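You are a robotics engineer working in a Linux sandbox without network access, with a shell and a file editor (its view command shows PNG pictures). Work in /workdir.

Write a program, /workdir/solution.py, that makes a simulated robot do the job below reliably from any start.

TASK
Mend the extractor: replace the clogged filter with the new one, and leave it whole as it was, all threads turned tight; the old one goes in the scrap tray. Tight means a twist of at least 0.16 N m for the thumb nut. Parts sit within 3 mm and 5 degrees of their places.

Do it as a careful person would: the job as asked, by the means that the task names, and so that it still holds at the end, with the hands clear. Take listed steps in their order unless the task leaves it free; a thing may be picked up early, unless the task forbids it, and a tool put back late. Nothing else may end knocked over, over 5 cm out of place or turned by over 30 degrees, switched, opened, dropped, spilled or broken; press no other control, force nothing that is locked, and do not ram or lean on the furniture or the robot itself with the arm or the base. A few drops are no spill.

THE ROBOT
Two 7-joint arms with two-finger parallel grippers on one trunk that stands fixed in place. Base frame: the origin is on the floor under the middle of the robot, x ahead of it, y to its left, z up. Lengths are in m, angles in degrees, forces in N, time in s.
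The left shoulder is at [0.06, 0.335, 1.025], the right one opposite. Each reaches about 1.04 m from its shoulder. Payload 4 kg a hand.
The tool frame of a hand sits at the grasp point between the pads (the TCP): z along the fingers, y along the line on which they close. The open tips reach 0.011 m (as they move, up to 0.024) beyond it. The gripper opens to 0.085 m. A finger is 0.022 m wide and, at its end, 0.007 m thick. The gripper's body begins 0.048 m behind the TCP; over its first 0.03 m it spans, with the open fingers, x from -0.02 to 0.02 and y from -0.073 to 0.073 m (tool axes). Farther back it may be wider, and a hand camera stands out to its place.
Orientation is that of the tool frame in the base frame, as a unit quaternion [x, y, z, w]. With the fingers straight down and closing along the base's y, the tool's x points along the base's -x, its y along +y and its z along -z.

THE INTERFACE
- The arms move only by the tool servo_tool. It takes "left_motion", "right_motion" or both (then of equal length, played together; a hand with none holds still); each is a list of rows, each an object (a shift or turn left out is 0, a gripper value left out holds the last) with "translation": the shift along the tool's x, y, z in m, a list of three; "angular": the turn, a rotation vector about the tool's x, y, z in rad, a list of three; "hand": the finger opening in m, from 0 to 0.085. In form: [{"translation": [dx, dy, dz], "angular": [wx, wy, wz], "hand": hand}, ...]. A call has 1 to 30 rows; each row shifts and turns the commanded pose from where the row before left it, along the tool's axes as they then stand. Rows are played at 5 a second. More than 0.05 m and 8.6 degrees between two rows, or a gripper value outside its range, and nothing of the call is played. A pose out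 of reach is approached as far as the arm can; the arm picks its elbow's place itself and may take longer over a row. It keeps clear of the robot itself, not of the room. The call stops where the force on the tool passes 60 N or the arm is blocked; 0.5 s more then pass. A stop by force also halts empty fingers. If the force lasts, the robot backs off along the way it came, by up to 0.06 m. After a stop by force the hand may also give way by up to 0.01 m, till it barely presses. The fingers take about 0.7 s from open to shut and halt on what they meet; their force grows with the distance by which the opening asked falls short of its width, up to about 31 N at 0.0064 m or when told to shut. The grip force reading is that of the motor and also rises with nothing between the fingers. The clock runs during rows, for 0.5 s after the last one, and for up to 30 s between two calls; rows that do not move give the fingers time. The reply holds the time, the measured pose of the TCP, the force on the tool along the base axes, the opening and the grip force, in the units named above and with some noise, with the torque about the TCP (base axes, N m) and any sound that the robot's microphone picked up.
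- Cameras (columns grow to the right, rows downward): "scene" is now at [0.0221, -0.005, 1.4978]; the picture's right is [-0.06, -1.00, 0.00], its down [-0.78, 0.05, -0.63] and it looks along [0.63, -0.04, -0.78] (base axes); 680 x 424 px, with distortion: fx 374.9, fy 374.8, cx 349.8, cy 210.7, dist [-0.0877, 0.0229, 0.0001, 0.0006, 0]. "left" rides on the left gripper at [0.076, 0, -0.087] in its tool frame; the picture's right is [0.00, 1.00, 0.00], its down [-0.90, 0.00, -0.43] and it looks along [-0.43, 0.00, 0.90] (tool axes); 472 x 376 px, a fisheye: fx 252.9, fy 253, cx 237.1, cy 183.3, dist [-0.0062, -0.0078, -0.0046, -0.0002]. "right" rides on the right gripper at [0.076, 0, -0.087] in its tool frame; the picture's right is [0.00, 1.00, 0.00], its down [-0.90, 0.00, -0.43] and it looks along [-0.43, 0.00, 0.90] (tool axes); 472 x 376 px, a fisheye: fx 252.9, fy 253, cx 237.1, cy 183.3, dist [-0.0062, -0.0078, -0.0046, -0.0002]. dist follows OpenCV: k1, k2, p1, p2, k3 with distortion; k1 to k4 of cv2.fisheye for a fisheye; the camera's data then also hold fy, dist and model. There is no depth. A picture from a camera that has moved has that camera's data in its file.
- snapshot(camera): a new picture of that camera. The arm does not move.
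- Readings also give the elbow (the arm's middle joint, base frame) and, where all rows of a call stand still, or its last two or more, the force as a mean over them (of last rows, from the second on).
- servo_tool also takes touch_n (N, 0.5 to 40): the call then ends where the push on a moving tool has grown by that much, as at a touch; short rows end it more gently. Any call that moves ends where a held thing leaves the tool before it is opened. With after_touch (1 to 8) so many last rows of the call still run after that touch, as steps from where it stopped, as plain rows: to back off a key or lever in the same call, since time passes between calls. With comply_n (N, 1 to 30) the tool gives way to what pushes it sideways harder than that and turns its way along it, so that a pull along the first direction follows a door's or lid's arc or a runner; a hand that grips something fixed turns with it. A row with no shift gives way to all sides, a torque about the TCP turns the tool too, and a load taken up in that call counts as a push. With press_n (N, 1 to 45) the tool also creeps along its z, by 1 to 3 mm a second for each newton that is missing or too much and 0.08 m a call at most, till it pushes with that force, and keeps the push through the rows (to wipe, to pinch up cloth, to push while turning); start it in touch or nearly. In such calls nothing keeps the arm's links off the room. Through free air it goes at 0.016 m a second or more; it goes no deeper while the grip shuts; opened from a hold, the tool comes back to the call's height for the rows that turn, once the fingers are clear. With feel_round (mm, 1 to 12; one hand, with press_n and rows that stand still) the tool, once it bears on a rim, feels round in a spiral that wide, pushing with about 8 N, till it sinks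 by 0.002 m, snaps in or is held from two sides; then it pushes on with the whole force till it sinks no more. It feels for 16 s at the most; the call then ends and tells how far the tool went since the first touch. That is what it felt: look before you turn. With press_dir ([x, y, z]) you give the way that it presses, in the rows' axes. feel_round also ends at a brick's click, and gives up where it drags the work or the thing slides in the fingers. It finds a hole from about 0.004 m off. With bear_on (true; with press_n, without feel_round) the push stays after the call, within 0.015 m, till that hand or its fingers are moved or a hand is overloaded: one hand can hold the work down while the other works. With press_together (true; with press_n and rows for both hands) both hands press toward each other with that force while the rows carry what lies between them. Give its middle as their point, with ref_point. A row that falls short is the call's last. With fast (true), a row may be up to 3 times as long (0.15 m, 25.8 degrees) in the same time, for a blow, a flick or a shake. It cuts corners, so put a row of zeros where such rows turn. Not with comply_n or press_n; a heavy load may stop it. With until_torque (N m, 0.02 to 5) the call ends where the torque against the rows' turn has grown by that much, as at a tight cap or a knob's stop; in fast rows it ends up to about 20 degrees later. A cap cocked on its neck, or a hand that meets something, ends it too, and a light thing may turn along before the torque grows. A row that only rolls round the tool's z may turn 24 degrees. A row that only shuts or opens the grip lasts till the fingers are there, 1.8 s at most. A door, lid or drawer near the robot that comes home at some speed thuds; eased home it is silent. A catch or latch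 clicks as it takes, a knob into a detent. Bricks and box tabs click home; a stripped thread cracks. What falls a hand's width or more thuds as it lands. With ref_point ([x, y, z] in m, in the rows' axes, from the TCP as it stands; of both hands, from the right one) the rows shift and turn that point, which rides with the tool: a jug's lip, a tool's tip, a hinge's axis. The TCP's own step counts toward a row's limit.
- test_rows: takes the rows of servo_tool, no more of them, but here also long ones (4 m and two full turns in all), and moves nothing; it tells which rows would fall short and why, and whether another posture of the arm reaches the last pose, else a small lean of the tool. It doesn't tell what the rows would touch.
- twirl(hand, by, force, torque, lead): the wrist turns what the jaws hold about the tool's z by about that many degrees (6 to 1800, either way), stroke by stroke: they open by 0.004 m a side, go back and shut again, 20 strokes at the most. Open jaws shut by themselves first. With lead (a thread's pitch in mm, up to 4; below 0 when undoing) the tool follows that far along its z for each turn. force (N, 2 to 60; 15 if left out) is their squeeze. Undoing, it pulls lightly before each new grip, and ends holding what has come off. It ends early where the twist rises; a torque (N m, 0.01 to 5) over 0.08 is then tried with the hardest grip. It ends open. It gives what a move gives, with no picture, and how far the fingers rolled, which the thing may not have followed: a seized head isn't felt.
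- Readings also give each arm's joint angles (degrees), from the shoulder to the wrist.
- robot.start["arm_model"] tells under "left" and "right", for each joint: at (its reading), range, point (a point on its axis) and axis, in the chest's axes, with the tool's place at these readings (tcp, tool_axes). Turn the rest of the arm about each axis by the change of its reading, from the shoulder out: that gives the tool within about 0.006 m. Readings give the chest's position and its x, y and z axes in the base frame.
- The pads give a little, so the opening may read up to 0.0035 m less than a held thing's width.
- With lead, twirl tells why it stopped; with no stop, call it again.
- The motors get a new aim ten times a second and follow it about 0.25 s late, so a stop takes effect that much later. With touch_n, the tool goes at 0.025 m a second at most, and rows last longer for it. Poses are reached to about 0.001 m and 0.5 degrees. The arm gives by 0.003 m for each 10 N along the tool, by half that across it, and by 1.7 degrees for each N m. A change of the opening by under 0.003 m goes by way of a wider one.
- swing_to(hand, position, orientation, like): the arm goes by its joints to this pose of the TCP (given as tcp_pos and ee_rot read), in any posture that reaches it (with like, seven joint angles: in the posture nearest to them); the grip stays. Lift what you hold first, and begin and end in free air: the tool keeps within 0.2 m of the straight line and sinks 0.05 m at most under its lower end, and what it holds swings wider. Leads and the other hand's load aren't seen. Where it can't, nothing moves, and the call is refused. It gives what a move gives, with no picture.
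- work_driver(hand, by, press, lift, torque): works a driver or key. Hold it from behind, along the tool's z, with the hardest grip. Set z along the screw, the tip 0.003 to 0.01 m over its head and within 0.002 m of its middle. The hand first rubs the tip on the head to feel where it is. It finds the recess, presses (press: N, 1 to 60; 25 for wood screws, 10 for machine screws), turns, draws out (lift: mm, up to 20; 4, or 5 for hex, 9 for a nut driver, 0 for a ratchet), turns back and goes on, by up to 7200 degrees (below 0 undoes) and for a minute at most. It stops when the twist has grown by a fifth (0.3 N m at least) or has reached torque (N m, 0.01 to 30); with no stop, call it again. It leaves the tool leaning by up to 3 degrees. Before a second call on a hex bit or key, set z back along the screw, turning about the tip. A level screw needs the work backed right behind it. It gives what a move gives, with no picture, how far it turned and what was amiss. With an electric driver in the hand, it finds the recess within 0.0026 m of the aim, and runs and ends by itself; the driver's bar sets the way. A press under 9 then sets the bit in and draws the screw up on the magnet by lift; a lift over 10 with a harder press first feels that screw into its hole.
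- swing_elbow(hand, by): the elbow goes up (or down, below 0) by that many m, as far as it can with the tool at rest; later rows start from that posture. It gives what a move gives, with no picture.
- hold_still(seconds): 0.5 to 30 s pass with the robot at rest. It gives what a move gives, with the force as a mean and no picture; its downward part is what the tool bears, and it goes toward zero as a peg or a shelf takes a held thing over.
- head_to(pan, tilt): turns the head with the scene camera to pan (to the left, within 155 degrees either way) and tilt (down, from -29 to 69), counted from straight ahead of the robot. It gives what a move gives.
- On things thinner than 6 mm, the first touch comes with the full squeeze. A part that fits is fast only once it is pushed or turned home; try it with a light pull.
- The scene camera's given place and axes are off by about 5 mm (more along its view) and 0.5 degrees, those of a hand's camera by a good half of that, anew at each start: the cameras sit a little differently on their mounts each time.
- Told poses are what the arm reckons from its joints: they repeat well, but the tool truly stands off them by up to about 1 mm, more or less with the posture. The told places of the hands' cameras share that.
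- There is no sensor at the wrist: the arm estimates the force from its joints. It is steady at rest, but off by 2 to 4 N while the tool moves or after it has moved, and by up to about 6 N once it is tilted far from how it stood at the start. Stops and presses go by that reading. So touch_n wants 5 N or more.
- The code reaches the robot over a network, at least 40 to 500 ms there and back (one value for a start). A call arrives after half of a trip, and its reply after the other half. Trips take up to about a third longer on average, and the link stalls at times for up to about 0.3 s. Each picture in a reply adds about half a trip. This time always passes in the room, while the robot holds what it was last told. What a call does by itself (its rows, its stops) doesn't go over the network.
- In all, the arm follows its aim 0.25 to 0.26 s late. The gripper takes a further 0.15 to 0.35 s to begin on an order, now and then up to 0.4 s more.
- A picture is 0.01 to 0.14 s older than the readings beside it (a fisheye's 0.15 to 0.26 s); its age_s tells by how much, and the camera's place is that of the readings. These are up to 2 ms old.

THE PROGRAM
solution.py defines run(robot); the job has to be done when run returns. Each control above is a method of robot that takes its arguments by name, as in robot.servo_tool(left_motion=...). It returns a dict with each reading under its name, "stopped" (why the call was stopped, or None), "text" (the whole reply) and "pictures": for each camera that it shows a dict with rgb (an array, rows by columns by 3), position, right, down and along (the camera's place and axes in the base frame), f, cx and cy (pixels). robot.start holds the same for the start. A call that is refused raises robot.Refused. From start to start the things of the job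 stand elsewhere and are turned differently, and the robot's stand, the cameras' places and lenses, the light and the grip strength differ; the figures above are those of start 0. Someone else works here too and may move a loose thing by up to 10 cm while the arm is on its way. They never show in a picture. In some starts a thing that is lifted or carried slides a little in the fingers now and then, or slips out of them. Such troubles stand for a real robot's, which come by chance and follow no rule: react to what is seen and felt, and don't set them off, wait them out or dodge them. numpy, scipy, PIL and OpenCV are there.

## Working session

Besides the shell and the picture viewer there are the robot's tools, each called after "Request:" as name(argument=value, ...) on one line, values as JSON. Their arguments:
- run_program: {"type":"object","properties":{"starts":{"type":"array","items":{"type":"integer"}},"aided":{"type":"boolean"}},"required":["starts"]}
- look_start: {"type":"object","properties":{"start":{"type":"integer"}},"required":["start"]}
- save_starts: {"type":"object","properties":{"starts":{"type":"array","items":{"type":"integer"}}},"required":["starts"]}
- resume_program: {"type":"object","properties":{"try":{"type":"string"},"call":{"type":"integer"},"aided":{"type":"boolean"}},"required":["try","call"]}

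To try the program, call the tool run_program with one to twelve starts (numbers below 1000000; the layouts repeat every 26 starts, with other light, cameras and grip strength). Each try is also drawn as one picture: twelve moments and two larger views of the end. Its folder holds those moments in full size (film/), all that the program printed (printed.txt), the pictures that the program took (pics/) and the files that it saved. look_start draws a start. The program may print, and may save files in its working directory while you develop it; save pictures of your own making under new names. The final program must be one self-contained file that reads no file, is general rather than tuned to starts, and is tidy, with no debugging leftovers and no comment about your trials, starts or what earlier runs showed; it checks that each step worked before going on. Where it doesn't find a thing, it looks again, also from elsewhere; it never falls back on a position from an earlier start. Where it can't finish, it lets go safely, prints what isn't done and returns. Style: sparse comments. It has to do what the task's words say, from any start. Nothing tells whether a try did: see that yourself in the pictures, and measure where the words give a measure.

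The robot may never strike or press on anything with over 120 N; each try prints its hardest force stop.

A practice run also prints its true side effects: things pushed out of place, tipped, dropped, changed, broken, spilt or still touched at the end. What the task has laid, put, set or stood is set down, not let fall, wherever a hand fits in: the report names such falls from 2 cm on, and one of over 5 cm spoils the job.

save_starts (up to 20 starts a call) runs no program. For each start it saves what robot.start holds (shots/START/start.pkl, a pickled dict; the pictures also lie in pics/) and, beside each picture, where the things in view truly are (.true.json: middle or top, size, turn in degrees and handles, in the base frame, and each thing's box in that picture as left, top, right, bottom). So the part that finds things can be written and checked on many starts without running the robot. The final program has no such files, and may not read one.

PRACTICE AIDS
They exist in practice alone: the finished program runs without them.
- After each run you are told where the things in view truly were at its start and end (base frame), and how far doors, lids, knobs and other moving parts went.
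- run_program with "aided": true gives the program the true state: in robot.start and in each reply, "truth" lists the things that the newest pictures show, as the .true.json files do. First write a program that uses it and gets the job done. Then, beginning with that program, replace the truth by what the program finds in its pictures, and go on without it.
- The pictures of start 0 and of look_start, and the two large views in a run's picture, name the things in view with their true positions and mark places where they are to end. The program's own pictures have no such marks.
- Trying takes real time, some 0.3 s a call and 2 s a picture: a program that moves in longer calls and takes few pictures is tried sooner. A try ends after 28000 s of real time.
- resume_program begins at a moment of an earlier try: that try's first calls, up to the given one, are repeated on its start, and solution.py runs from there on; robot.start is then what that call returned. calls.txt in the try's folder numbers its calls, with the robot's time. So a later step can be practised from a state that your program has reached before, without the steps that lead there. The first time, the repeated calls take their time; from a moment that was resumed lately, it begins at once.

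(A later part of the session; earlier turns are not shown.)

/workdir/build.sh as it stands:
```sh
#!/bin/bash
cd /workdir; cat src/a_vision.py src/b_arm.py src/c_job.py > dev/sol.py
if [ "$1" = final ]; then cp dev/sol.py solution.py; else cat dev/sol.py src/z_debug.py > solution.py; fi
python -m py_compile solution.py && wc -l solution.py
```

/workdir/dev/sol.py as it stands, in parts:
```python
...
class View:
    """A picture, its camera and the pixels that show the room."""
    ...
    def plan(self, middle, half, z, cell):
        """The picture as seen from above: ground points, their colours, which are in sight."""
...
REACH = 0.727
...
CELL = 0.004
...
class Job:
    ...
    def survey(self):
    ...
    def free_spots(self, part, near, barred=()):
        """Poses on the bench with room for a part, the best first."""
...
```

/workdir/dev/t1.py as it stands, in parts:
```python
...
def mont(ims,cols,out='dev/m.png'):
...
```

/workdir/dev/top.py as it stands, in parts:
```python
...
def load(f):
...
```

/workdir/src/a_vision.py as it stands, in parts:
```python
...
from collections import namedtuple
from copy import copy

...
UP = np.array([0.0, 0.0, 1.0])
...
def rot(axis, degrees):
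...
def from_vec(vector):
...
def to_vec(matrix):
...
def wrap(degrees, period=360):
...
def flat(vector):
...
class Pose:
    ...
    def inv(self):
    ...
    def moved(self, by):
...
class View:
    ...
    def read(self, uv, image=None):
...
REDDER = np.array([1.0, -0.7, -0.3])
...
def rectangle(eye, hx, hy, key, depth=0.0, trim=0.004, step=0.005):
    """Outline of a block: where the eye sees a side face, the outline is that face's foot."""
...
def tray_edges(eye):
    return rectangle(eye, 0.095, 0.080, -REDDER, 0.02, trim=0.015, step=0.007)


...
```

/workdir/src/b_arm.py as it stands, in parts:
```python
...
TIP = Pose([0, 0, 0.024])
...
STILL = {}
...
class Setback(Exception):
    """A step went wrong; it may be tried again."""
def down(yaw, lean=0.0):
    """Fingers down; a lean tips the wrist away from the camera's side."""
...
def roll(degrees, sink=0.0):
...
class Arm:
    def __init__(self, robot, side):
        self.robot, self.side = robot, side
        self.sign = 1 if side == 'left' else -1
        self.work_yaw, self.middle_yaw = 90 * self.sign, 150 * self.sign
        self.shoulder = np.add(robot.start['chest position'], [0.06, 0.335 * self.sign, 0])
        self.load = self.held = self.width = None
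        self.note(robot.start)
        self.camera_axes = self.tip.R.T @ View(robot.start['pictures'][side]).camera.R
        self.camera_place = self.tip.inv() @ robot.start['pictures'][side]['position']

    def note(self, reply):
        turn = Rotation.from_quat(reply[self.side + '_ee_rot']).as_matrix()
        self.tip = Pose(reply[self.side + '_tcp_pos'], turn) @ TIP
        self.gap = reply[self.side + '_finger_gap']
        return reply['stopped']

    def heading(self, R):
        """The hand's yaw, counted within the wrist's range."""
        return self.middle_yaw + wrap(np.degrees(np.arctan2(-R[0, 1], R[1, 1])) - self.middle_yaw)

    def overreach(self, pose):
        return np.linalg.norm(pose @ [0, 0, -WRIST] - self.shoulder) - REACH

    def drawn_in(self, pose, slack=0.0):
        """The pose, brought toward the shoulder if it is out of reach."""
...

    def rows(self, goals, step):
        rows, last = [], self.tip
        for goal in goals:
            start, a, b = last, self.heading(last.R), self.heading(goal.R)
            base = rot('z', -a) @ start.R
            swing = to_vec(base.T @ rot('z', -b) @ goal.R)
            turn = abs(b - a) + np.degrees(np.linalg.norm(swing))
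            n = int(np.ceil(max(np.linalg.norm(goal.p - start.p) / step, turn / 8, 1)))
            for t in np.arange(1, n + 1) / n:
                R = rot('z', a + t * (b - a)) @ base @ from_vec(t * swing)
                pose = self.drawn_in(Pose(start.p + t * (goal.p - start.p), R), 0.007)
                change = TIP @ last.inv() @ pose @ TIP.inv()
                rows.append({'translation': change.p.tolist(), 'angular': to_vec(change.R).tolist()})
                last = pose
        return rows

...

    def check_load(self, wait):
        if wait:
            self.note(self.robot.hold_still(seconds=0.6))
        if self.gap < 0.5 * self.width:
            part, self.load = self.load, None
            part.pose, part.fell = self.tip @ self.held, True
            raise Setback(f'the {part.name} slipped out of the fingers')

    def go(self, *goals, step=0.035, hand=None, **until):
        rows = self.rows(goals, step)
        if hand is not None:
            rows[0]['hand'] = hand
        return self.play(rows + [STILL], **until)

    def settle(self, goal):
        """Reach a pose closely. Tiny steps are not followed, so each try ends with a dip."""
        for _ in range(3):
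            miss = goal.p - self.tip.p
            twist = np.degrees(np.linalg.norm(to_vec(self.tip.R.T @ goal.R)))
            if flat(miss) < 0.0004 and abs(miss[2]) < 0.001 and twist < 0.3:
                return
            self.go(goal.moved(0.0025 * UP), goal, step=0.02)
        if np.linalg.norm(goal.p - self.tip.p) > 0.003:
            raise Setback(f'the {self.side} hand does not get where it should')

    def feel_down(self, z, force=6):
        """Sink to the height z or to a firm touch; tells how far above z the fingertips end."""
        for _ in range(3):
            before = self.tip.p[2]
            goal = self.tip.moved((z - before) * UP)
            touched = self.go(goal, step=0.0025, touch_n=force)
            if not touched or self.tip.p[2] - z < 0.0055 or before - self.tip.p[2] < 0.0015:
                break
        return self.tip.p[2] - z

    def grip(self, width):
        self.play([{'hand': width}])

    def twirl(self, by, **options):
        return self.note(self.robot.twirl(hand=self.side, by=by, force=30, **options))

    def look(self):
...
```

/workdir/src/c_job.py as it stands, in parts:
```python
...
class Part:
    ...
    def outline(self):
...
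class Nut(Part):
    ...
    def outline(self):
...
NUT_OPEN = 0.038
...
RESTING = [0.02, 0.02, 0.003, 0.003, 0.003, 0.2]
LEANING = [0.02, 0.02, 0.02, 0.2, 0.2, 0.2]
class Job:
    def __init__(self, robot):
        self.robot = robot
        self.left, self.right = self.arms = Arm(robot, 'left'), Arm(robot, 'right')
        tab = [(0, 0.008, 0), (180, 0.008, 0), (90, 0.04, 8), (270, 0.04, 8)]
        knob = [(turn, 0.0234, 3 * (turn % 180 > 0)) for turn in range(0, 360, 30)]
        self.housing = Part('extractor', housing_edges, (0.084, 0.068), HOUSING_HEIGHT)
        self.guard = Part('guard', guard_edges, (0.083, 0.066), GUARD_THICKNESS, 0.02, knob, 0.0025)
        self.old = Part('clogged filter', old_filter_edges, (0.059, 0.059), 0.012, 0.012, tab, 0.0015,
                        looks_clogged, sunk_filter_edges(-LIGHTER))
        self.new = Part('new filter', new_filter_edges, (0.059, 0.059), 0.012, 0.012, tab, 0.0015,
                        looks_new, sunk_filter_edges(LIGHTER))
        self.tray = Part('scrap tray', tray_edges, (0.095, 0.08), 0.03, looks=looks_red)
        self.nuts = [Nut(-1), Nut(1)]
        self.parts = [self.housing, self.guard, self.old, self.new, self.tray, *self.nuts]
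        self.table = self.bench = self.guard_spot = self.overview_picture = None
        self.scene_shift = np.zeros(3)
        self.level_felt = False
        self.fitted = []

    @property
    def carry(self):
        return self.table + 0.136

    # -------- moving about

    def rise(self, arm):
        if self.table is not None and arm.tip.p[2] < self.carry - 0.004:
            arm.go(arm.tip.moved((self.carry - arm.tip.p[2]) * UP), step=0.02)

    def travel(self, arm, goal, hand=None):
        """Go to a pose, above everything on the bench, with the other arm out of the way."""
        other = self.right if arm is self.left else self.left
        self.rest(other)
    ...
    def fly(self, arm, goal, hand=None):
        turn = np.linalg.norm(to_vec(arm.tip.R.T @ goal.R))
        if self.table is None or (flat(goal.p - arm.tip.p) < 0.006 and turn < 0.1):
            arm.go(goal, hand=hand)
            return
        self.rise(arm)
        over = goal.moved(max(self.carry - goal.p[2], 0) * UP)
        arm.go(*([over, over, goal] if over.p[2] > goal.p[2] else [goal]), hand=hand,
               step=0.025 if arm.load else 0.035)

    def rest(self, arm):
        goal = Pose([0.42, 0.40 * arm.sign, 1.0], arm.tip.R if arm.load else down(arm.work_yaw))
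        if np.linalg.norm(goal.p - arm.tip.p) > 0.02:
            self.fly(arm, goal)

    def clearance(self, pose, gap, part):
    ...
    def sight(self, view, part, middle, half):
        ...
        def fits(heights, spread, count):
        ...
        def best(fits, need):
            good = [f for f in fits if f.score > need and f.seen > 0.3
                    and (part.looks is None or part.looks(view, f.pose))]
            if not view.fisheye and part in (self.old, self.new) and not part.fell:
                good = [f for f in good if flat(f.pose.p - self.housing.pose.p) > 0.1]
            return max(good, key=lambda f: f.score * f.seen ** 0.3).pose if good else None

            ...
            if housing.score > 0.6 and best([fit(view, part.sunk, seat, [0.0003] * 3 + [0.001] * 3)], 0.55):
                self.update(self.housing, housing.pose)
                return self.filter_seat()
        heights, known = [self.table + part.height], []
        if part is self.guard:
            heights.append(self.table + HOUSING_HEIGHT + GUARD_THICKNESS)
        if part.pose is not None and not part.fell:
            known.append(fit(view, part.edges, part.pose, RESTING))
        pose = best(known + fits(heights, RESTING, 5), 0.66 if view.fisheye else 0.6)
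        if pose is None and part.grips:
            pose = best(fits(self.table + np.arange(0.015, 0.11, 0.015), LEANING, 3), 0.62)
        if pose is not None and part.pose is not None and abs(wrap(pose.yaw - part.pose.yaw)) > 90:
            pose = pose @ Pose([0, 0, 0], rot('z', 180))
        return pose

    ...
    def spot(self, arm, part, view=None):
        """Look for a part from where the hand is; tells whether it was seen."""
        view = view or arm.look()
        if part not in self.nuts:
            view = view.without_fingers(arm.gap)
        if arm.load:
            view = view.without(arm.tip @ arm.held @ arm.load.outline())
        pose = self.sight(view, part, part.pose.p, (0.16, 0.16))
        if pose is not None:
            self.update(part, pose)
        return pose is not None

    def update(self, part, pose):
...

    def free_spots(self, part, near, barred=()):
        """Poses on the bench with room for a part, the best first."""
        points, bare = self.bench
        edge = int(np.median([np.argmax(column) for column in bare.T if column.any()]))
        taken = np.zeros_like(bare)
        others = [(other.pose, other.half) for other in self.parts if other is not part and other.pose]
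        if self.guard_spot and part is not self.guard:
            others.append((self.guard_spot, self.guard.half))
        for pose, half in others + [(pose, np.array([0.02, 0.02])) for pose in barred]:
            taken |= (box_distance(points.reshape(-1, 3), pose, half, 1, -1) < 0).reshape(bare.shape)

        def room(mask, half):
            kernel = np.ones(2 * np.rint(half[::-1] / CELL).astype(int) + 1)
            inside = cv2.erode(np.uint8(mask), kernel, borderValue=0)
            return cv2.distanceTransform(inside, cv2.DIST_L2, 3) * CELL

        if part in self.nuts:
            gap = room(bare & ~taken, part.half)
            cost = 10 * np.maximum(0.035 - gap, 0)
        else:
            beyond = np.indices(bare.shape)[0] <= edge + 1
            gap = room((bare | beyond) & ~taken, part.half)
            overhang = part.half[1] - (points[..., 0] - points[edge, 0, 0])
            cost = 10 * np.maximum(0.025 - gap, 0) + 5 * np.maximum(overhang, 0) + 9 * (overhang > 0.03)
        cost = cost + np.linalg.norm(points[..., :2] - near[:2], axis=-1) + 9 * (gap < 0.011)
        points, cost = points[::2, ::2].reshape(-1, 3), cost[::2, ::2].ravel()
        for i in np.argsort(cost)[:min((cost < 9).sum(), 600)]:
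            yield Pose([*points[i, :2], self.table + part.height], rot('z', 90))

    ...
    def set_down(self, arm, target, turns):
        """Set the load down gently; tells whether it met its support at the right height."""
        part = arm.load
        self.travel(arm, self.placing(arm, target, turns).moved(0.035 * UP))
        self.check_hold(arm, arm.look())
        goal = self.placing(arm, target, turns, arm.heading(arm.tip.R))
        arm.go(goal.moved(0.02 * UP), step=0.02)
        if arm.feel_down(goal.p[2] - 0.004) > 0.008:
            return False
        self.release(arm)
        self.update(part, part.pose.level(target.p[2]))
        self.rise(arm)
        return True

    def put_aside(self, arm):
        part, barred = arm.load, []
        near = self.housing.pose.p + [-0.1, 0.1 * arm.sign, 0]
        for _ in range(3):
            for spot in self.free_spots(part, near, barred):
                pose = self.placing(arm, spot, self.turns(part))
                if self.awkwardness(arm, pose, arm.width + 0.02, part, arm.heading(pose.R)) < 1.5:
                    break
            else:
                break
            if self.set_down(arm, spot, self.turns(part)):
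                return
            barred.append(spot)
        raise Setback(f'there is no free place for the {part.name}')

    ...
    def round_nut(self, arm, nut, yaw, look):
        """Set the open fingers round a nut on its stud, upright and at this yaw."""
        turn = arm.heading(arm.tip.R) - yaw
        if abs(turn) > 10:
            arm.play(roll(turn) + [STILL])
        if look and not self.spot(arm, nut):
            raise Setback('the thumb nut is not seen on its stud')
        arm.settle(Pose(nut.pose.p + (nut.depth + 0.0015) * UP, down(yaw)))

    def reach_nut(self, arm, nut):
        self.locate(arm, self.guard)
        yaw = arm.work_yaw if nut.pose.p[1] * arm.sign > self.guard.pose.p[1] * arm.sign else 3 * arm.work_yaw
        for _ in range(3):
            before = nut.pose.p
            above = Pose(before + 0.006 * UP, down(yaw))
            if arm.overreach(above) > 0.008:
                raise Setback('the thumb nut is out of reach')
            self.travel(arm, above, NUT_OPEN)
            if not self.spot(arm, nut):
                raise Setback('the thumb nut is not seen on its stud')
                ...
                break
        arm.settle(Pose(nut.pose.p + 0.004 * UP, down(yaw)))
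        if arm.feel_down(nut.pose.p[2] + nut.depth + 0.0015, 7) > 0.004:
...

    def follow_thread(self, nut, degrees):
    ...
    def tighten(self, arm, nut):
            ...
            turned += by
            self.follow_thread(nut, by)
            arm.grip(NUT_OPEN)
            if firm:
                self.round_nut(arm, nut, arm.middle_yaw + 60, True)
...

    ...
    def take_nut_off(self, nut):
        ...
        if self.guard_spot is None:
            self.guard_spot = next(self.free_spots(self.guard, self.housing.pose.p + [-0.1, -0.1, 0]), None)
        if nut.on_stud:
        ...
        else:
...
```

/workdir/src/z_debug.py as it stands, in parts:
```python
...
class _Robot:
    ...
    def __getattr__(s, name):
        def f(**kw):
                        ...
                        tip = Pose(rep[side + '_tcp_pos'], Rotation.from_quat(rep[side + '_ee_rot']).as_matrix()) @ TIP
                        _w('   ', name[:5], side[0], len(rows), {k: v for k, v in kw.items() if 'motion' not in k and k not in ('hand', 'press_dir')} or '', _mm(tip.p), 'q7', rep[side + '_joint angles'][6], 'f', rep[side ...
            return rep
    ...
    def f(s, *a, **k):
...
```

View /workdir/dev/m.png

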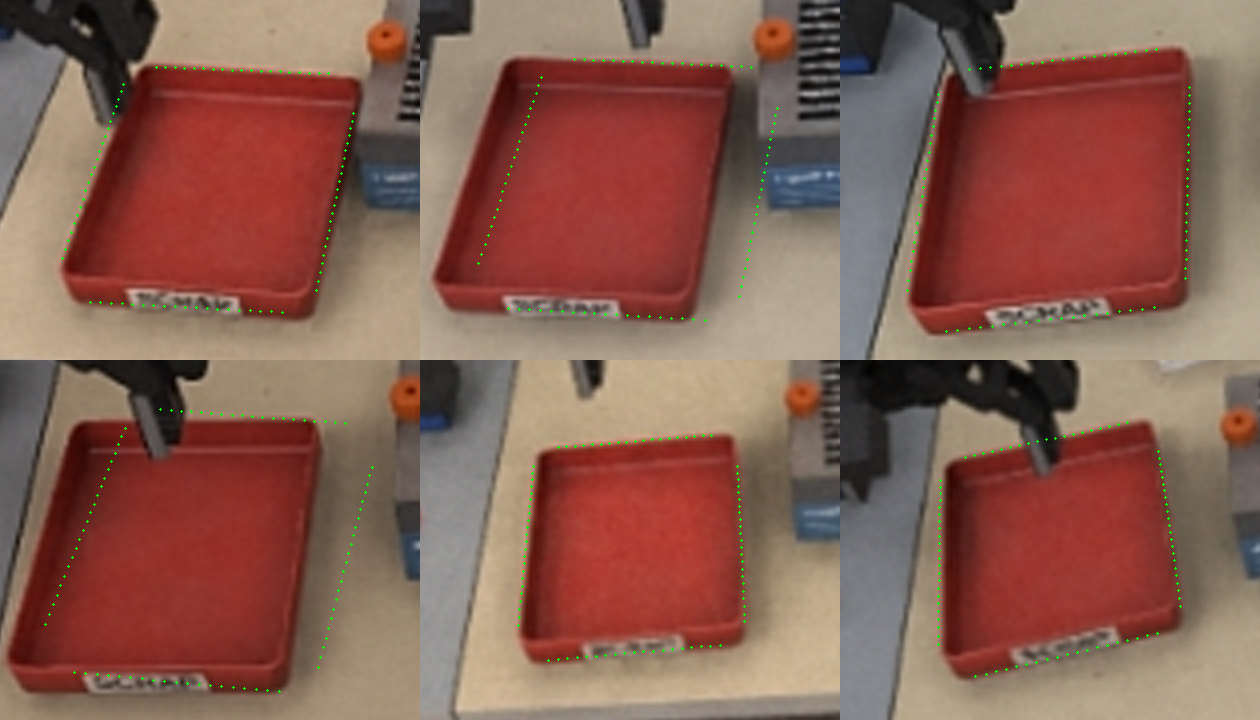

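```bash
cd /workdir; python - <<'E'
import re
p='src/b_arm.py'; s=open(p).read()
a=s.index("    def note(self, reply):"); b=s.index("    def overreach(")
s=s[:a]+'''    def note(self, reply):
        turn = Rotation.from_quat(reply[self.side + '_ee_rot']).as_matrix()
        self.tip = Pose(reply[self.side + '_tcp_pos'], turn) @ TIP
        self.yaw = self.heading(turn, self.middle_yaw - self.sign * reply[self.side + '_joint angles'][6])
        self.gap = reply[self.side + '_finger_gap']
        return reply['stopped']

    def heading(self, R, about=None):
        """The hand's yaw, counted from the middle of the wrist's range unless told otherwise."""
        about = self.middle_yaw if about is None else about
        return about + wrap(np.degrees(np.arctan2(-R[0, 1], R[1, 1])) - about)

'''+s[b:]
a=s.index("    def rows(self, goals, step):"); b=s.index("    def check_load(")
s=s[:a]+'''    def path(self, goals, step):
        poses, a = [self.tip], self.yaw
        for goal in goals:
            start, b = poses[-1], self.heading(goal.R, a)
            if abs(b - a) > 20:
                b = self.heading(goal.R)
            base = rot('z', -a) @ start.R
            swing = to_vec(base.T @ rot('z', -b) @ goal.R)
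            turn = abs(b - a) + np.degrees(np.linalg.norm(swing))
            n = int(np.ceil(max(np.linalg.norm(goal.p - start.p) / step, turn / 8, 1)))
            for t in np.arange(1, n + 1) / n:
                R = rot('z', a + t * (b - a)) @ base @ from_vec(t * swing)
                poses.append(self.drawn_in(Pose(start.p + t * (goal.p - start.p), R), 0.007))
            a = b
        return poses + poses[-1:]

    def play(self, rows, **until):
        """Play rows. Tells whether a stop that was asked for came; any other is a setback."""
        stopped = self.note(self.robot.servo_tool(**{self.side + '_motion': rows}, **until))
        if self.load:
            self.check_load(stopped)
        if stopped and not until:
            raise Setback(f'the {self.side} arm was stopped: {stopped}')
        return bool(stopped)

'''+s[b:]
a=s.index("    def go(self"); b=s.index("    def feel_down(")
s=s[:a]+'''    def go(self, *goals, step=0.035, hand=None, **until):
        poses = self.path(goals, step)
        changes = [TIP @ a.inv() @ b @ TIP.inv() for a, b in zip(poses, poses[1:])]
        rows = [{'translation': c.p.tolist(), 'angular': to_vec(c.R).tolist()} for c in changes]
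        if hand is not None:
            rows[0]['hand'] = hand
        for i in range(0, len(rows), 30):
            if self.play(rows[i:i + 30], **until):
                return True
            miss = self.tip.inv() @ poses[min(i + 30, len(rows))]
            if np.linalg.norm(miss.p) > 0.012 or miss.angle > 7:
                self.cramped = True
                raise Setback(f'the {self.side} arm does not get where it should')
        return False

    def swing(self, goal):
        """Go to a pose by the joints, into the posture that the arm had at first."""
        like = [*self.robot.start[self.side + '_joint angles'][:6], 150 - abs(self.heading(goal.R))]
        self.note(self.robot.swing_to(hand=self.side, position=(goal @ TIP.inv()).p.tolist(), like=like,
                                      orientation=Rotation.from_matrix(goal.R).as_quat().tolist()))
        self.cramped = False

    def settle(self, goal, within=0.0005):
        """Reach a pose closely. Tiny steps are not followed, so each try ends with a dip."""
        for _ in range(3):
            miss = goal.p - self.tip.p
            if flat(miss) < within and abs(miss[2]) < 2 * within and (self.tip.inv() @ goal).angle < 700 * within:
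                return
            self.go(goal.moved(0.0025 * UP), goal, step=0.02)
        if np.linalg.norm(goal.p - self.tip.p) > 0.003:
            raise Setback(f'the {self.side} hand does not get where it should')

'''+s[b:]
s=s.replace("        self.load = self.held = self.width = None\n","        self.load = self.held = self.width = None\n        self.cramped = False\n")
open(p,'w').write(s)

p='src/a_vision.py'; s=open(p).read()
s=s.replace('''    @property
    def tilt(self):''','''    @property
    def angle(self):
        return float(np.degrees(np.linalg.norm(to_vec(self.R))))

    @property
    def tilt(self):''')
s=s.replace("rectangle(eye, 0.095, 0.080, -REDDER, 0.02, trim","rectangle(eye, 0.095, 0.080, -REDDER, 0.024, trim")
open(p,'w').write(s)

p='src/c_job.py'; s=open(p).read()
s=s.replace("arm.heading(arm.tip.R)","arm.yaw")
s=s.replace('''        turn = np.linalg.norm(to_vec(arm.tip.R.T @ goal.R))
        if self.table is None or (flat(goal.p - arm.tip.p) < 0.006 and turn < 0.1):''','''        if self.table is None or (flat(goal.p - arm.tip.p) < 0.006 and (arm.tip.inv() @ goal).angle < 6):''')
s=s.replace('''        goal = Pose([0.42, 0.40 * arm.sign, 1.0], arm.tip.R if arm.load else down(arm.work_yaw))
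        if np.linalg.norm(goal.p - arm.tip.p) > 0.02:
            self.fly(arm, goal)
''','''        goal = Pose([0.42, 0.40 * arm.sign, 1.0], down(arm.work_yaw))
        if arm.cramped:
            with suppress(Setback):
                arm.go(arm.tip.moved(max(0.97 - arm.tip.p[2], 0) * UP), step=0.02)
            arm.swing(goal)
        elif np.linalg.norm(goal.p - arm.tip.p) > 0.02:
            self.fly(arm, goal)
''')
s=s.replace('''            good = [f for f in fits if f.score > need and f.seen > 0.3
                    and (part.looks is None or part.looks(view, f.pose))]
''','''            good = [f for f in fits if f.score > need and f.seen > 0.3
                    and (f.pose @ part.outline())[:, 2].min() > self.table - (0.005 if view.fisheye else 0.02)
                    and (part.looks is None or part.looks(view, f.pose))]
''')
s=s.replace('''        pose = best(known + fits(heights, RESTING, 5), 0.66 if view.fisheye else 0.6)
        if pose is None and part.grips:
            pose = best(fits(self.table + np.arange(0.015, 0.11, 0.015), LEANING, 3), 0.62)
''','''        need = (0.66 if view.fisheye else 0.6) - 0.2 * (part is self.tray)
        pose = best(known + fits(heights, RESTING, 5), need)
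        if pose is None and part.grips:
            pose = best(fits(self.table + np.arange(0.015, 0.11, 0.015), LEANING, 3), need + 0.02)
''')
s=s.replace("9 * (overhang > 0.03)","9 * (overhang > 0.04)")
s=s.replace('''        turn = arm.yaw - yaw
        if abs(turn) > 10:
            arm.play(roll(turn) + [STILL])
''','''        if arm.gap < NUT_OPEN - 0.004:
            arm.grip(NUT_OPEN)
        if abs(arm.yaw - yaw) > 10:
            arm.play(roll(arm.yaw - yaw) + [STILL])
''')
s=s.replace("        arm.settle(Pose(nut.pose.p + (nut.depth + 0.0015) * UP, down(yaw)))","        arm.settle(Pose(nut.pose.p + (nut.depth + 0.0015) * UP, down(yaw)), 0.0008)")
s=s.replace("        arm.settle(Pose(nut.pose.p + 0.004 * UP, down(yaw)))","        arm.settle(Pose(nut.pose.p + 0.004 * UP, down(yaw)), 0.0015)")
s=s.replace('''            self.follow_thread(nut, by)
            arm.grip(NUT_OPEN)
''','''            self.follow_thread(nut, by)
''')
s=s.replace('''                    if arm.load:
                        arm.grip(0.0)
                        self.put_aside(arm)
                    elif arm.gap < NUT_OPEN - 0.005:
                        arm.grip(min(arm.gap + 0.014, NUT_OPEN))
                    self.rise(arm)
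''','''                    if not arm.load and arm.gap < NUT_OPEN - 0.005:
                        arm.grip(min(arm.gap + 0.014, NUT_OPEN))
                    if arm.cramped:
                        self.rest(arm)
                    if arm.load:
                        arm.grip(0.0)
                        self.put_aside(arm)
                    self.rise(arm)
''')
s=s.replace("self.table = self.bench = self.guard_spot = self.overview_picture = None","self.table = self.bench = self.guard_spot = None")
open(p,'w').write(s)
p='src/a_vision.py'; s=open(p).read()
s=s.replace("from copy import copy","from contextlib import suppress\nfrom copy import copy")
open(p,'w').write(s)
p='src/z_debug.py'; s=open(p).read()
s=s.replace("if not k.startswith(('left_', 'right_', 'chest', 'head', 'text', 'stopped', 'clock', 'truth', 'pictures'))]","if not k.startswith(('left_', 'right_', 'chest', 'head', 'text', 'stopped', 'clock', 'truth', 'pictures', 'left joints', 'right joints', 'stops so'))]")
s=s.replace("rep['stopped'] or '',","(rep['stopped'] or '').replace('the force on the tool changed by as much as was asked', 'touch').split('; the commanded')[0],")
s=s.replace("'q7', rep[side + '_joint angles'][6]","'q3,7', rep[side + '_joint angles'][2], rep[side + '_joint angles'][6]")
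open(p,'w').write(s)
E
grep -n "rows(" src/*.py; ./build.sh; python dev/t6.py
```

```text
1307 solution.py
0 l [-116, 90] r [-44, -142] r [-156, -94] (-134 lean 7) (-90 lean 8)
1 l [-124, 50] r [-44, -142] r [-156, -126] (-47 lean 7) (-90 lean 8)
2 l [-116, 98] r [-116, -62] r [-140, -190] (-5 lean 8) (-90 lean 8)
3 l [-116, 50] r [-116, -94] there is no free place for the guard
4 l [-116, 66] r [-116, -62] r [-140, -190] (-5 lean 8) (-90 lean 8)
5 l [-116, 98] r [-116, -70] r [-124, -198] (-254 lean 7) (-90 lean 8)
6 l [-124, 90] r [4, -142] r [-156, -86] (-148 lean 7) (-90 lean 8)
7 l [-116, 98] r [-116, -70] r [-124, -198] (-232 lean 8) (-90 lean 8)
8 l [-132, 90] r [-44, -142] r [-156, -102] (-36 lean 8) (-90 lean 8)
9 l [-116, 98] r [-52, -142] r [-156, -86] (-170 lean 7) (-90 lean 8)
10 l [-124, 82] r [-132, -222] r [-156, -94] (-131 lean 7) (-90 lean 8)
11 the extractor, the new filter and the scrap tray are not all to be seen
12 r [-116, -78] r [-124, -14] r [-116, -206] (-80 lean 8) (-90 lean 8)
13 l [-116, 90] r [-156, -166] r [-156, -38] (-107 lean 8) (-90 lean 8)
14 l [-124, 66] r [-132, -198] r [-156, -70] (-148 lean 7) (-90 lean 8)
15 l [-116, 74] r [-116, -54] r [-148, -182] (-129 lean 7) (-90 lean 8)
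16 l [-124, 50] l [-124, -14] r [-140, -190] (-171 lean 25) (-90 lean 26)
17 the extractor, the new filter and the scrap tray are not all to be seen
18 l [-116, 90] r [-140, -254] r [-164, -70] (-129 lean 7) (-90 lean 8)
19 l [-116, 98] r [-44, -142] r [-156, -94] (-116 lean 7) (-90 lean 8)
20 l [-148, 74] r [-148, -182] r [-156, -54] (-34 lean 8) (-90 lean 8)
21 l [-116, 98] r [-156, -198] r [-164, -70] (-34 lean 8) (-90 lean 8)
22 l [-116, 98] r [-116, -70] r [-108, -198] (-220 lean 13) (-90 lean 13)
23 l [-116, 98] l [-124, 34] r [-140, -190] (-72 lean 23) (-90 lean 23)
24 l [-124, 74] r [-116, -54] r [-148, -182] (-144 lean 7) (-90 lean 8)
25 r [-116, -78] r [-124, -14] r [-116, -206] (-92 lean 8) (-90 lean 8)
```

```bash
cd /workdir; cat > dev/t9.py <<'E'
import sys,pickle,glob; sys.path[:0]=['dev']
from sol import *
from t1 import mont
from top import load
class Fake:
    Refused=RuntimeError
ims=[]
for f in ['shots/3/pics/000_scene.png']+sorted(glob.glob('runs/0*_start3/pics/*scene.png'))[1:2]:
    r=Fake(); r.start=pickle.load(open(f'shots/3/start.pkl','rb')); j=Job(r)
    v=View(load(f)); j.overview=lambda pan=0: v
    j.survey(); h=j.housing.pose.p
    s=next(j.free_spots(j.guard,h+[-.1,-.1,0]),None); print(f,h,j.new.pose.p,s and s.p-h)
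    P,free=j.bench; _,rgb,_=v.plan(h,(0.3,0.55),j.table,CELL)
    for im in (np.repeat(np.uint8(free)[...,None]*120,3,2),np.uint8(rgb[...,::-1])): ims.append(cv2.resize(im[::-1,::-1],None,fx=2,fy=2,interpolation=0))
mont(ims,2)
E
python dev/t9.py
```

```text
shots/3/pics/000_scene.png [ 0.70445927 -0.01229769  0.81534517] [ 0.62084702 -0.21256831  0.74737376] [ 0.084 -0.214 -0.074]
runs/010_start3/pics/005_scene.png [ 0.7037039  -0.01289086  0.81556989] [ 0.62052719 -0.21324185  0.747426  ] [ 0.092 -0.222 -0.074]
```

View /workdir/dev/m.png

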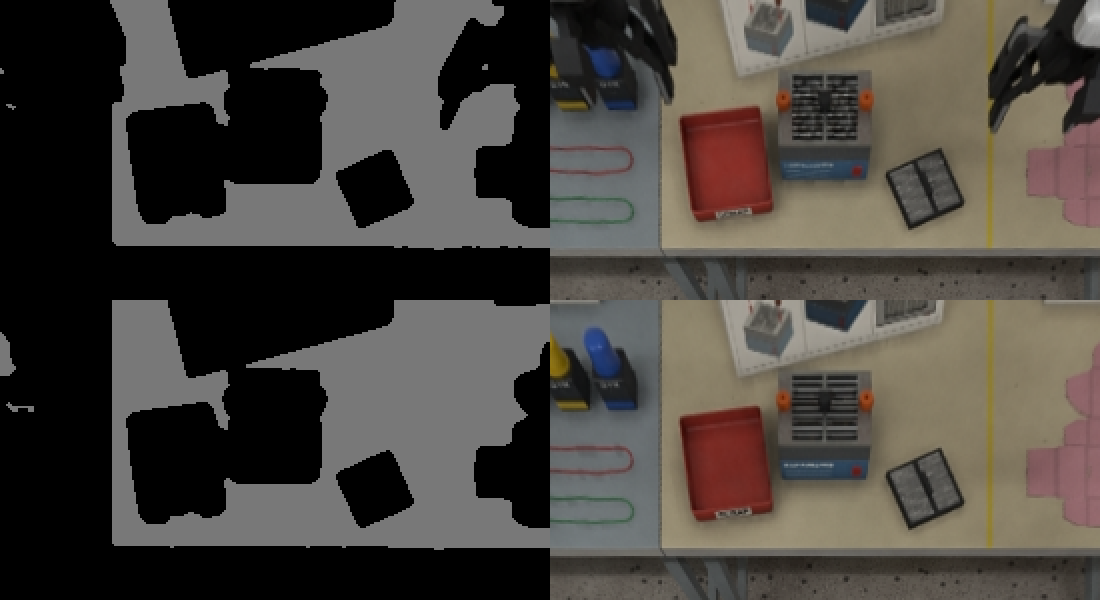

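```bash
cd /workdir; python - <<'E'
p='src/c_job.py'; s=open(p).read()
s=s.replace('''    def free_spots(self, part, near, barred=()):
        """Poses on the bench with room for a part, the best first."""
        points, bare = self.bench
''','''    def free_spots(self, arm, part, barred=()):
        """Poses on the bench within the arm's reach and with room for a part, the best first."""
        points, bare = self.bench
        near = self.housing.pose.p + [-0.1, 0.1 * arm.sign, 0]
''')
s=s.replace('''        points, cost = points[::2, ::2]''','''        cost += 9 * (np.linalg.norm(points[..., :2] - arm.shoulder[:2], axis=-1) > REACH - 0.03)
        points, cost = points[::2, ::2]''')
s=s.replace('''        near = self.housing.pose.p + [-0.1, 0.1 * arm.sign, 0]
        for _ in range(3):
            for spot in self.free_spots(part, near, barred):''','''        for _ in range(3):
            for spot in self.free_spots(arm, part, barred):''')
s=s.replace("self.free_spots(self.guard, self.housing.pose.p + [-0.1, -0.1, 0])","self.free_spots(self.right, self.guard)")
open(p,'w').write(s)
E
sed -i 's/j.free_spots(j.guard,h+\[-.1,-.1,0\])/j.free_spots(j.right,j.guard)/' dev/t6.py dev/t9.py; ./build.sh; python dev/t6.py | sed -n '1,6p'; python dev/t9.py
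```

```text
1308 solution.py
0 l [-116, 90] r [-44, -142] r [-156, -94] (-134 lean 7) (-90 lean 8)
1 l [-124, 50] r [-44, -142] r [-156, -126] (-47 lean 7) (-90 lean 8)
2 l [-116, 98] r [-116, -62] r [-140, -190] (-5 lean 8) (-90 lean 8)
3 l [-156, 82] r [20, -150] r [-148, -30] (-155 lean 7) (-90 lean 8)
4 l [-116, 66] r [-116, -62] r [-140, -190] (-5 lean 8) (-90 lean 8)
5 l [-116, 98] r [-116, -70] r [-124, -198] (-254 lean 7) (-90 lean 8)
shots/3/pics/000_scene.png [ 0.70445927 -0.01229769  0.81534517] [ 0.62084702 -0.21256831  0.74737376] [-0.156 -0.03  -0.074]
runs/010_start3/pics/005_scene.png [ 0.7037039  -0.01289086  0.81556989] [ 0.62052719 -0.21324185  0.747426  ] [-0.156 -0.03  -0.074]
```

Request:
run_program(starts=[0,3,16], aided=true)

```text
start 0: the program ran to its end; ended at 599 s after 243 calls; force stops 0; side effects: none; picture: runs/012_start0/film.png
truly, at the start (base frame, m): new filter middle [0.57, -0.232, 0.752], turned 46.0 degrees; filter guard middle [0.648, 0.045, 0.83], turned -90.0 degrees; thumb nut middle [0.648, 0.118, 0.831], turned -90.0 degrees; thumb nut middle [0.648, -0.028, 0.831], turned -90.0 degrees; clogged filter middle [0.648, 0.045, 0.804], turned -90.0 degrees; scrap top [0.607, 0.272, 0.744], turned -86.0 degrees; scrap tray middle [0.607, 0.272, 0.755], turned -86.0 degrees; pink mailer left inner wall middle [0.598, -0.39, 0.741], turned to -0.0 degrees (shut 90.0, open 0.0); fume extractor middle [0.648, 0.045, 0.787], turned -90.0 degrees; pink mailer left front ear middle [0.52, -0.459, 0.741], turned to -0.0 degrees (shut 90.0, open 0.0); pink mailer left wall top middle [0.598, -0.42, 0.741], turned to -0.0 degrees (shut 90.0, open 0.0)
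truly, at the end (base frame, m): new filter middle [0.57, -0.232, 0.752], turned 46.0 degrees; filter guard middle [0.493, -0.048, 0.752], turned -90.0 degrees; thumb nut middle [0.532, 0.135, 0.749], turned 44.0 degrees; thumb nut middle [0.606, -0.096, 0.749], turned 137.0 degrees; clogged filter middle [0.614, 0.272, 0.756], turned -86.0 degrees; scrap top [0.608, 0.272, 0.744], turned -86.0 degrees; pink mailer left front ear middle [0.52, -0.459, 0.741], turned to -0.0 degrees (shut 90.0, open 0.0); green lead middle [0.523, 0.522, 0.742]; pink mailer left inner wall middle [0.598, -0.39, 0.741], turned to -0.0 degrees (shut 90.0, open 0.0); pink mailer left wall top middle [0.598, -0.42, 0.741], turned to -0.0 degrees (shut 90.0, open 0.0); pink mailer left outer wall middle [0.598, -0.451, 0.741], turned to -0.0 degrees (shut 90.0, open 0.0); pink mailer front wall middle [0.519, -0.565, 0.741], turned to 0.0 degrees (shut 90.0, open 0.0); scrap tray middle [0.608, 0.272, 0.755], turned -86.0 degrees; red lead middle [0.623, 0.522, 0.742]; pink mailer middle [0.598, -0.565, 0.741], turned -90.0 degrees; green plug middle [0.501, 0.644, 0.746], turned -86.0 degrees
truly, parts that move: pink mailer left inner wall turns from 90 (shut) to 0 (open) degrees: -0 at the start, -0 to -0 on the way, -0 at the end; pink mailer left front ear turns from 90 (shut) to 0 (open) degrees: -0 at the start, -0 to -0 on the way, -0 at the end; pink mailer left wall top turns from 90 (shut) to 0 (open) degrees: -0 at the start, -0 to -0 on the way, -0 at the end; pink mailer left outer wall turns from 90 (shut) to 0 (open) degrees: -0 at the start, -0 to -0 on the way, -0 at the end; pink mailer front wall turns from 90 (shut) to 0 (open) degrees: 0 at the start, 0 to 0 on the way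, 0 at the end; pink mailer left back ear turns from 90 (shut) to 0 (open) degrees: 0 at the start, 0 to 0 on the way, 0 at the end; pink mailer right front ear turns from 90 (shut) to 0 (open) degrees: -0 at the start, -0 to -0 on the way, -0 at the end; pink mailer left lid wing turns from 90 (shut) to 0 (open) degrees: 0 at the start, 0 to 0 on the way, 0 at the end
Done: find the parts.
Done: calibrate the left camera.
Done: calibrate the right camera.
Done: take off the left thumb nut.
Done: take off the right thumb nut.
Done: take off the guard.
Done: put the clogged filter in the scrap tray.
Trying to fit the new filter: the new filter is no longer there
Trying to fit the new filter: the new filter is no longer there
Trying to fit the new filter: the new filter is no longer there
Trying to fit the new filter: the new filter is no longer there
Trying to fit the new filter: the new filter is no longer there
Trying to fit the new filter: the new filter is no longer there
Trying to fit the new filter: the new filter is no longer there
Trying to fit the new filter: the new filter is no longer there
Not done: could not fit the new filter; the later steps are left undone too.
Done: clear the left hand.
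Done: clear the right hand.

start 3: the program ran to its end; ended at 121 s after 81 calls; force stops 0; side effects: none; picture: runs/012_start3/film.png
truly, at the start (base frame, m): new filter middle [0.611, -0.206, 0.752], turned 24.0 degrees; filter guard middle [0.698, -0.005, 0.83], turned -90.0 degrees; thumb nut middle [0.698, 0.068, 0.831], turned -90.0 degrees; thumb nut middle [0.698, -0.078, 0.831], turned -90.0 degrees; clogged filter middle [0.698, -0.005, 0.804], turned -90.0 degrees; scrap top [0.651, 0.186, 0.744], turned -82.0 degrees; scrap tray middle [0.651, 0.186, 0.755], turned -82.0 degrees; pink mailer left inner wall middle [0.648, -0.44, 0.741], turned to -0.0 degrees (shut 90.0, open 0.0); pink mailer left front ear middle [0.57, -0.51, 0.741], turned to -0.0 degrees (shut 90.0, open 0.0); pink mailer left wall top middle [0.648, -0.47, 0.741], turned to -0.0 degrees (shut 90.0, open 0.0); green lead middle [0.573, 0.472, 0.742]; pink mailer left outer wall middle [0.648, -0.501, 0.741], turned to -0.0 degrees (shut 90.0, open 0.0); fume extractor middle [0.698, -0.005, 0.787], turned -90.0 degrees; red lead middle [0.673, 0.472, 0.742]
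truly, at the end (base frame, m): new filter middle [0.611, -0.206, 0.752], turned 24.0 degrees; filter guard middle [0.698, -0.005, 0.83], turned -90.0 degrees; thumb nut middle [0.698, 0.068, 0.831], turned -90.0 degrees; thumb nut middle [0.698, -0.078, 0.831], turned -90.0 degrees; clogged filter middle [0.698, -0.005, 0.804], turned -90.0 degrees; scrap top [0.651, 0.186, 0.744], turned -82.0 degrees; green lead middle [0.573, 0.472, 0.742]; pink mailer left front ear middle [0.57, -0.51, 0.741], turned to -0.0 degrees (shut 90.0, open 0.0); green plug middle [0.551, 0.594, 0.746], turned -86.0 degrees; pink mailer left inner wall middle [0.648, -0.44, 0.741], turned to -0.0 degrees (shut 90.0, open 0.0); pink mailer left wall top middle [0.648, -0.47, 0.741], turned to -0.0 degrees (shut 90.0, open 0.0); pink mailer left outer wall middle [0.648, -0.501, 0.741], turned to -0.0 degrees (shut 90.0, open 0.0); red lead middle [0.673, 0.472, 0.742]; pink mailer front wall middle [0.569, -0.615, 0.741], turned to 0.0 degrees (shut 90.0, open 0.0); red plug middle [0.651, 0.594, 0.746], turned -82.0 degrees; scrap tray middle [0.651, 0.186, 0.755], turned -82.0 degrees
truly, parts that move: pink mailer left inner wall turns from 90 (shut) to 0 (open) degrees: -0 at the start, -0 to -0 on the way, -0 at the end; pink mailer left front ear turns from 90 (shut) to 0 (open) degrees: -0 at the start, -0 to -0 on the way, -0 at the end; pink mailer left wall top turns from 90 (shut) to 0 (open) degrees: -0 at the start, -0 to -0 on the way, -0 at the end; pink mailer left outer wall turns from 90 (shut) to 0 (open) degrees: -0 at the start, -0 to -0 on the way, -0 at the end; pink mailer front wall turns from 90 (shut) to 0 (open) degrees: 0 at the start, 0 to 0 on the way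, 0 at the end; pink mailer left back ear turns from 90 (shut) to 0 (open) degrees: 0 at the start, 0 to 0 on the way, 0 at the end
Done: find the parts.
Done: calibrate the right camera.
Done: calibrate the left camera.
Trying to take off the left thumb nut: the thumb nut is not seen on its stud
Trying to take off the left thumb nut: the thumb nut is not seen on its stud
Trying to take off the left thumb nut: the thumb nut is not seen on its stud
Trying to take off the left thumb nut: the thumb nut is not seen on its stud
Trying to take off the left thumb nut: the thumb nut is not seen on its stud
Trying to take off the left thumb nut: the thumb nut is not seen on its stud
Trying to take off the left thumb nut: the thumb nut is not seen on its stud
Trying to take off the left thumb nut: the thumb nut is not seen on its stud
Not done: could not take off the left thumb nut; the later steps are left undone too.
Done: clear the left hand.
Done: clear the right hand.

start 16: the program ran to its end; ended at 133 s after 79 calls; force stops 0; side effects: none; picture: runs/012_start16/film.png
truly, at the start (base frame, m): new filter middle [0.714, -0.141, 0.752], turned 9.0 degrees; filter guard middle [0.698, 0.095, 0.83], turned -90.0 degrees; thumb nut middle [0.698, 0.168, 0.831], turned -90.0 degrees; thumb nut middle [0.698, 0.022, 0.831], turned -90.0 degrees; clogged filter middle [0.698, 0.095, 0.804], turned -90.0 degrees; scrap top [0.635, 0.276, 0.744], turned -91.0 degrees; scrap tray middle [0.635, 0.276, 0.755], turned -91.0 degrees; fume extractor middle [0.698, 0.095, 0.787], turned -90.0 degrees; pink mailer left inner wall middle [0.648, -0.34, 0.741], turned to -0.0 degrees (shut 90.0, open 0.0); pink mailer left wall top middle [0.648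, -0.37, 0.741], turned to -0.0 degrees (shut 90.0, open 0.0); pink mailer left front ear middle [0.57, -0.41, 0.741], turned to -0.0 degrees (shut 90.0, open 0.0); pink mailer left outer wall middle [0.648, -0.401, 0.741], turned to -0.0 degrees (shut 90.0, open 0.0); green lead middle [0.573, 0.572, 0.742]; pink mailer left back ear middle [0.726, -0.41, 0.741], turned to 0.0 degrees (shut 90.0, open 0.0)
truly, at the end (base frame, m): new filter middle [0.714, -0.141, 0.752], turned 9.0 degrees; filter guard middle [0.698, 0.095, 0.83], turned -90.0 degrees; thumb nut middle [0.698, 0.168, 0.831], turned -90.0 degrees; thumb nut middle [0.698, 0.022, 0.831], turned -90.0 degrees; clogged filter middle [0.698, 0.095, 0.804], turned -90.0 degrees; scrap top [0.635, 0.276, 0.744], turned -91.0 degrees; pink mailer left front ear middle [0.57, -0.41, 0.741], turned to -0.0 degrees (shut 90.0, open 0.0); pink mailer front wall middle [0.569, -0.515, 0.741], turned to 0.0 degrees (shut 90.0, open 0.0); green lead middle [0.573, 0.572, 0.742]; pink mailer left outer wall middle [0.648, -0.401, 0.741], turned to -0.0 degrees (shut 90.0, open 0.0); pink mailer left wall top middle [0.648, -0.37, 0.741], turned to -0.0 degrees (shut 90.0, open 0.0); pink mailer left inner wall middle [0.648, -0.34, 0.741], turned to -0.0 degrees (shut 90.0, open 0.0); scrap tray middle [0.635, 0.276, 0.755], turned -91.0 degrees; pink mailer middle [0.648, -0.515, 0.741], turned -90.0 degrees; pink mailer right front ear middle [0.57, -0.621, 0.741], turned to -0.0 degrees (shut 90.0, open 0.0); red lead middle [0.673, 0.572, 0.742]
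truly, parts that move: pink mailer left inner wall turns from 90 (shut) to 0 (open) degrees: -0 at the start, -0 to -0 on the way, -0 at the end; pink mailer left wall top turns from 90 (shut) to 0 (open) degrees: -0 at the start, -0 to -0 on the way, -0 at the end; pink mailer left front ear turns from 90 (shut) to 0 (open) degrees: -0 at the start, -0 to -0 on the way, -0 at the end; pink mailer left outer wall turns from 90 (shut) to 0 (open) degrees: -0 at the start, -0 to -0 on the way, -0 at the end; pink mailer left back ear turns from 90 (shut) to 0 (open) degrees: 0 at the start, 0 to 0 on the way, 0 at the end; pink mailer front wall turns from 90 (shut) to 0 (open) degrees: 0 at the start, 0 to 0 on the way, 0 at the end; pink mailer right front ear turns from 90 (shut) to 0 (open) degrees: -0 at the start, -0 to -0 on the way, -0 at the end
Done: find the parts.
Done: calibrate the left camera.
Done: calibrate the right camera.
Trying to take off the left thumb nut: the thumb nut is not seen on its stud
Trying to take off the left thumb nut: the thumb nut is not seen on its stud
Trying to take off the left thumb nut: the thumb nut is not seen on its stud
Trying to take off the left thumb nut: the thumb nut is not seen on its stud
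Trying to take off the left thumb nut: the thumb nut is not seen on its stud
Trying to take off the left thumb nut: the thumb nut is not seen on its stud
Trying to take off the left thumb nut: the thumb nut is not seen on its stud
Trying to take off the left thumb nut: the thumb nut is not seen on its stud
Not done: could not take off the left thumb nut; the later steps are left undone too.
Done: clear the left hand.
Done: clear the right hand.
```

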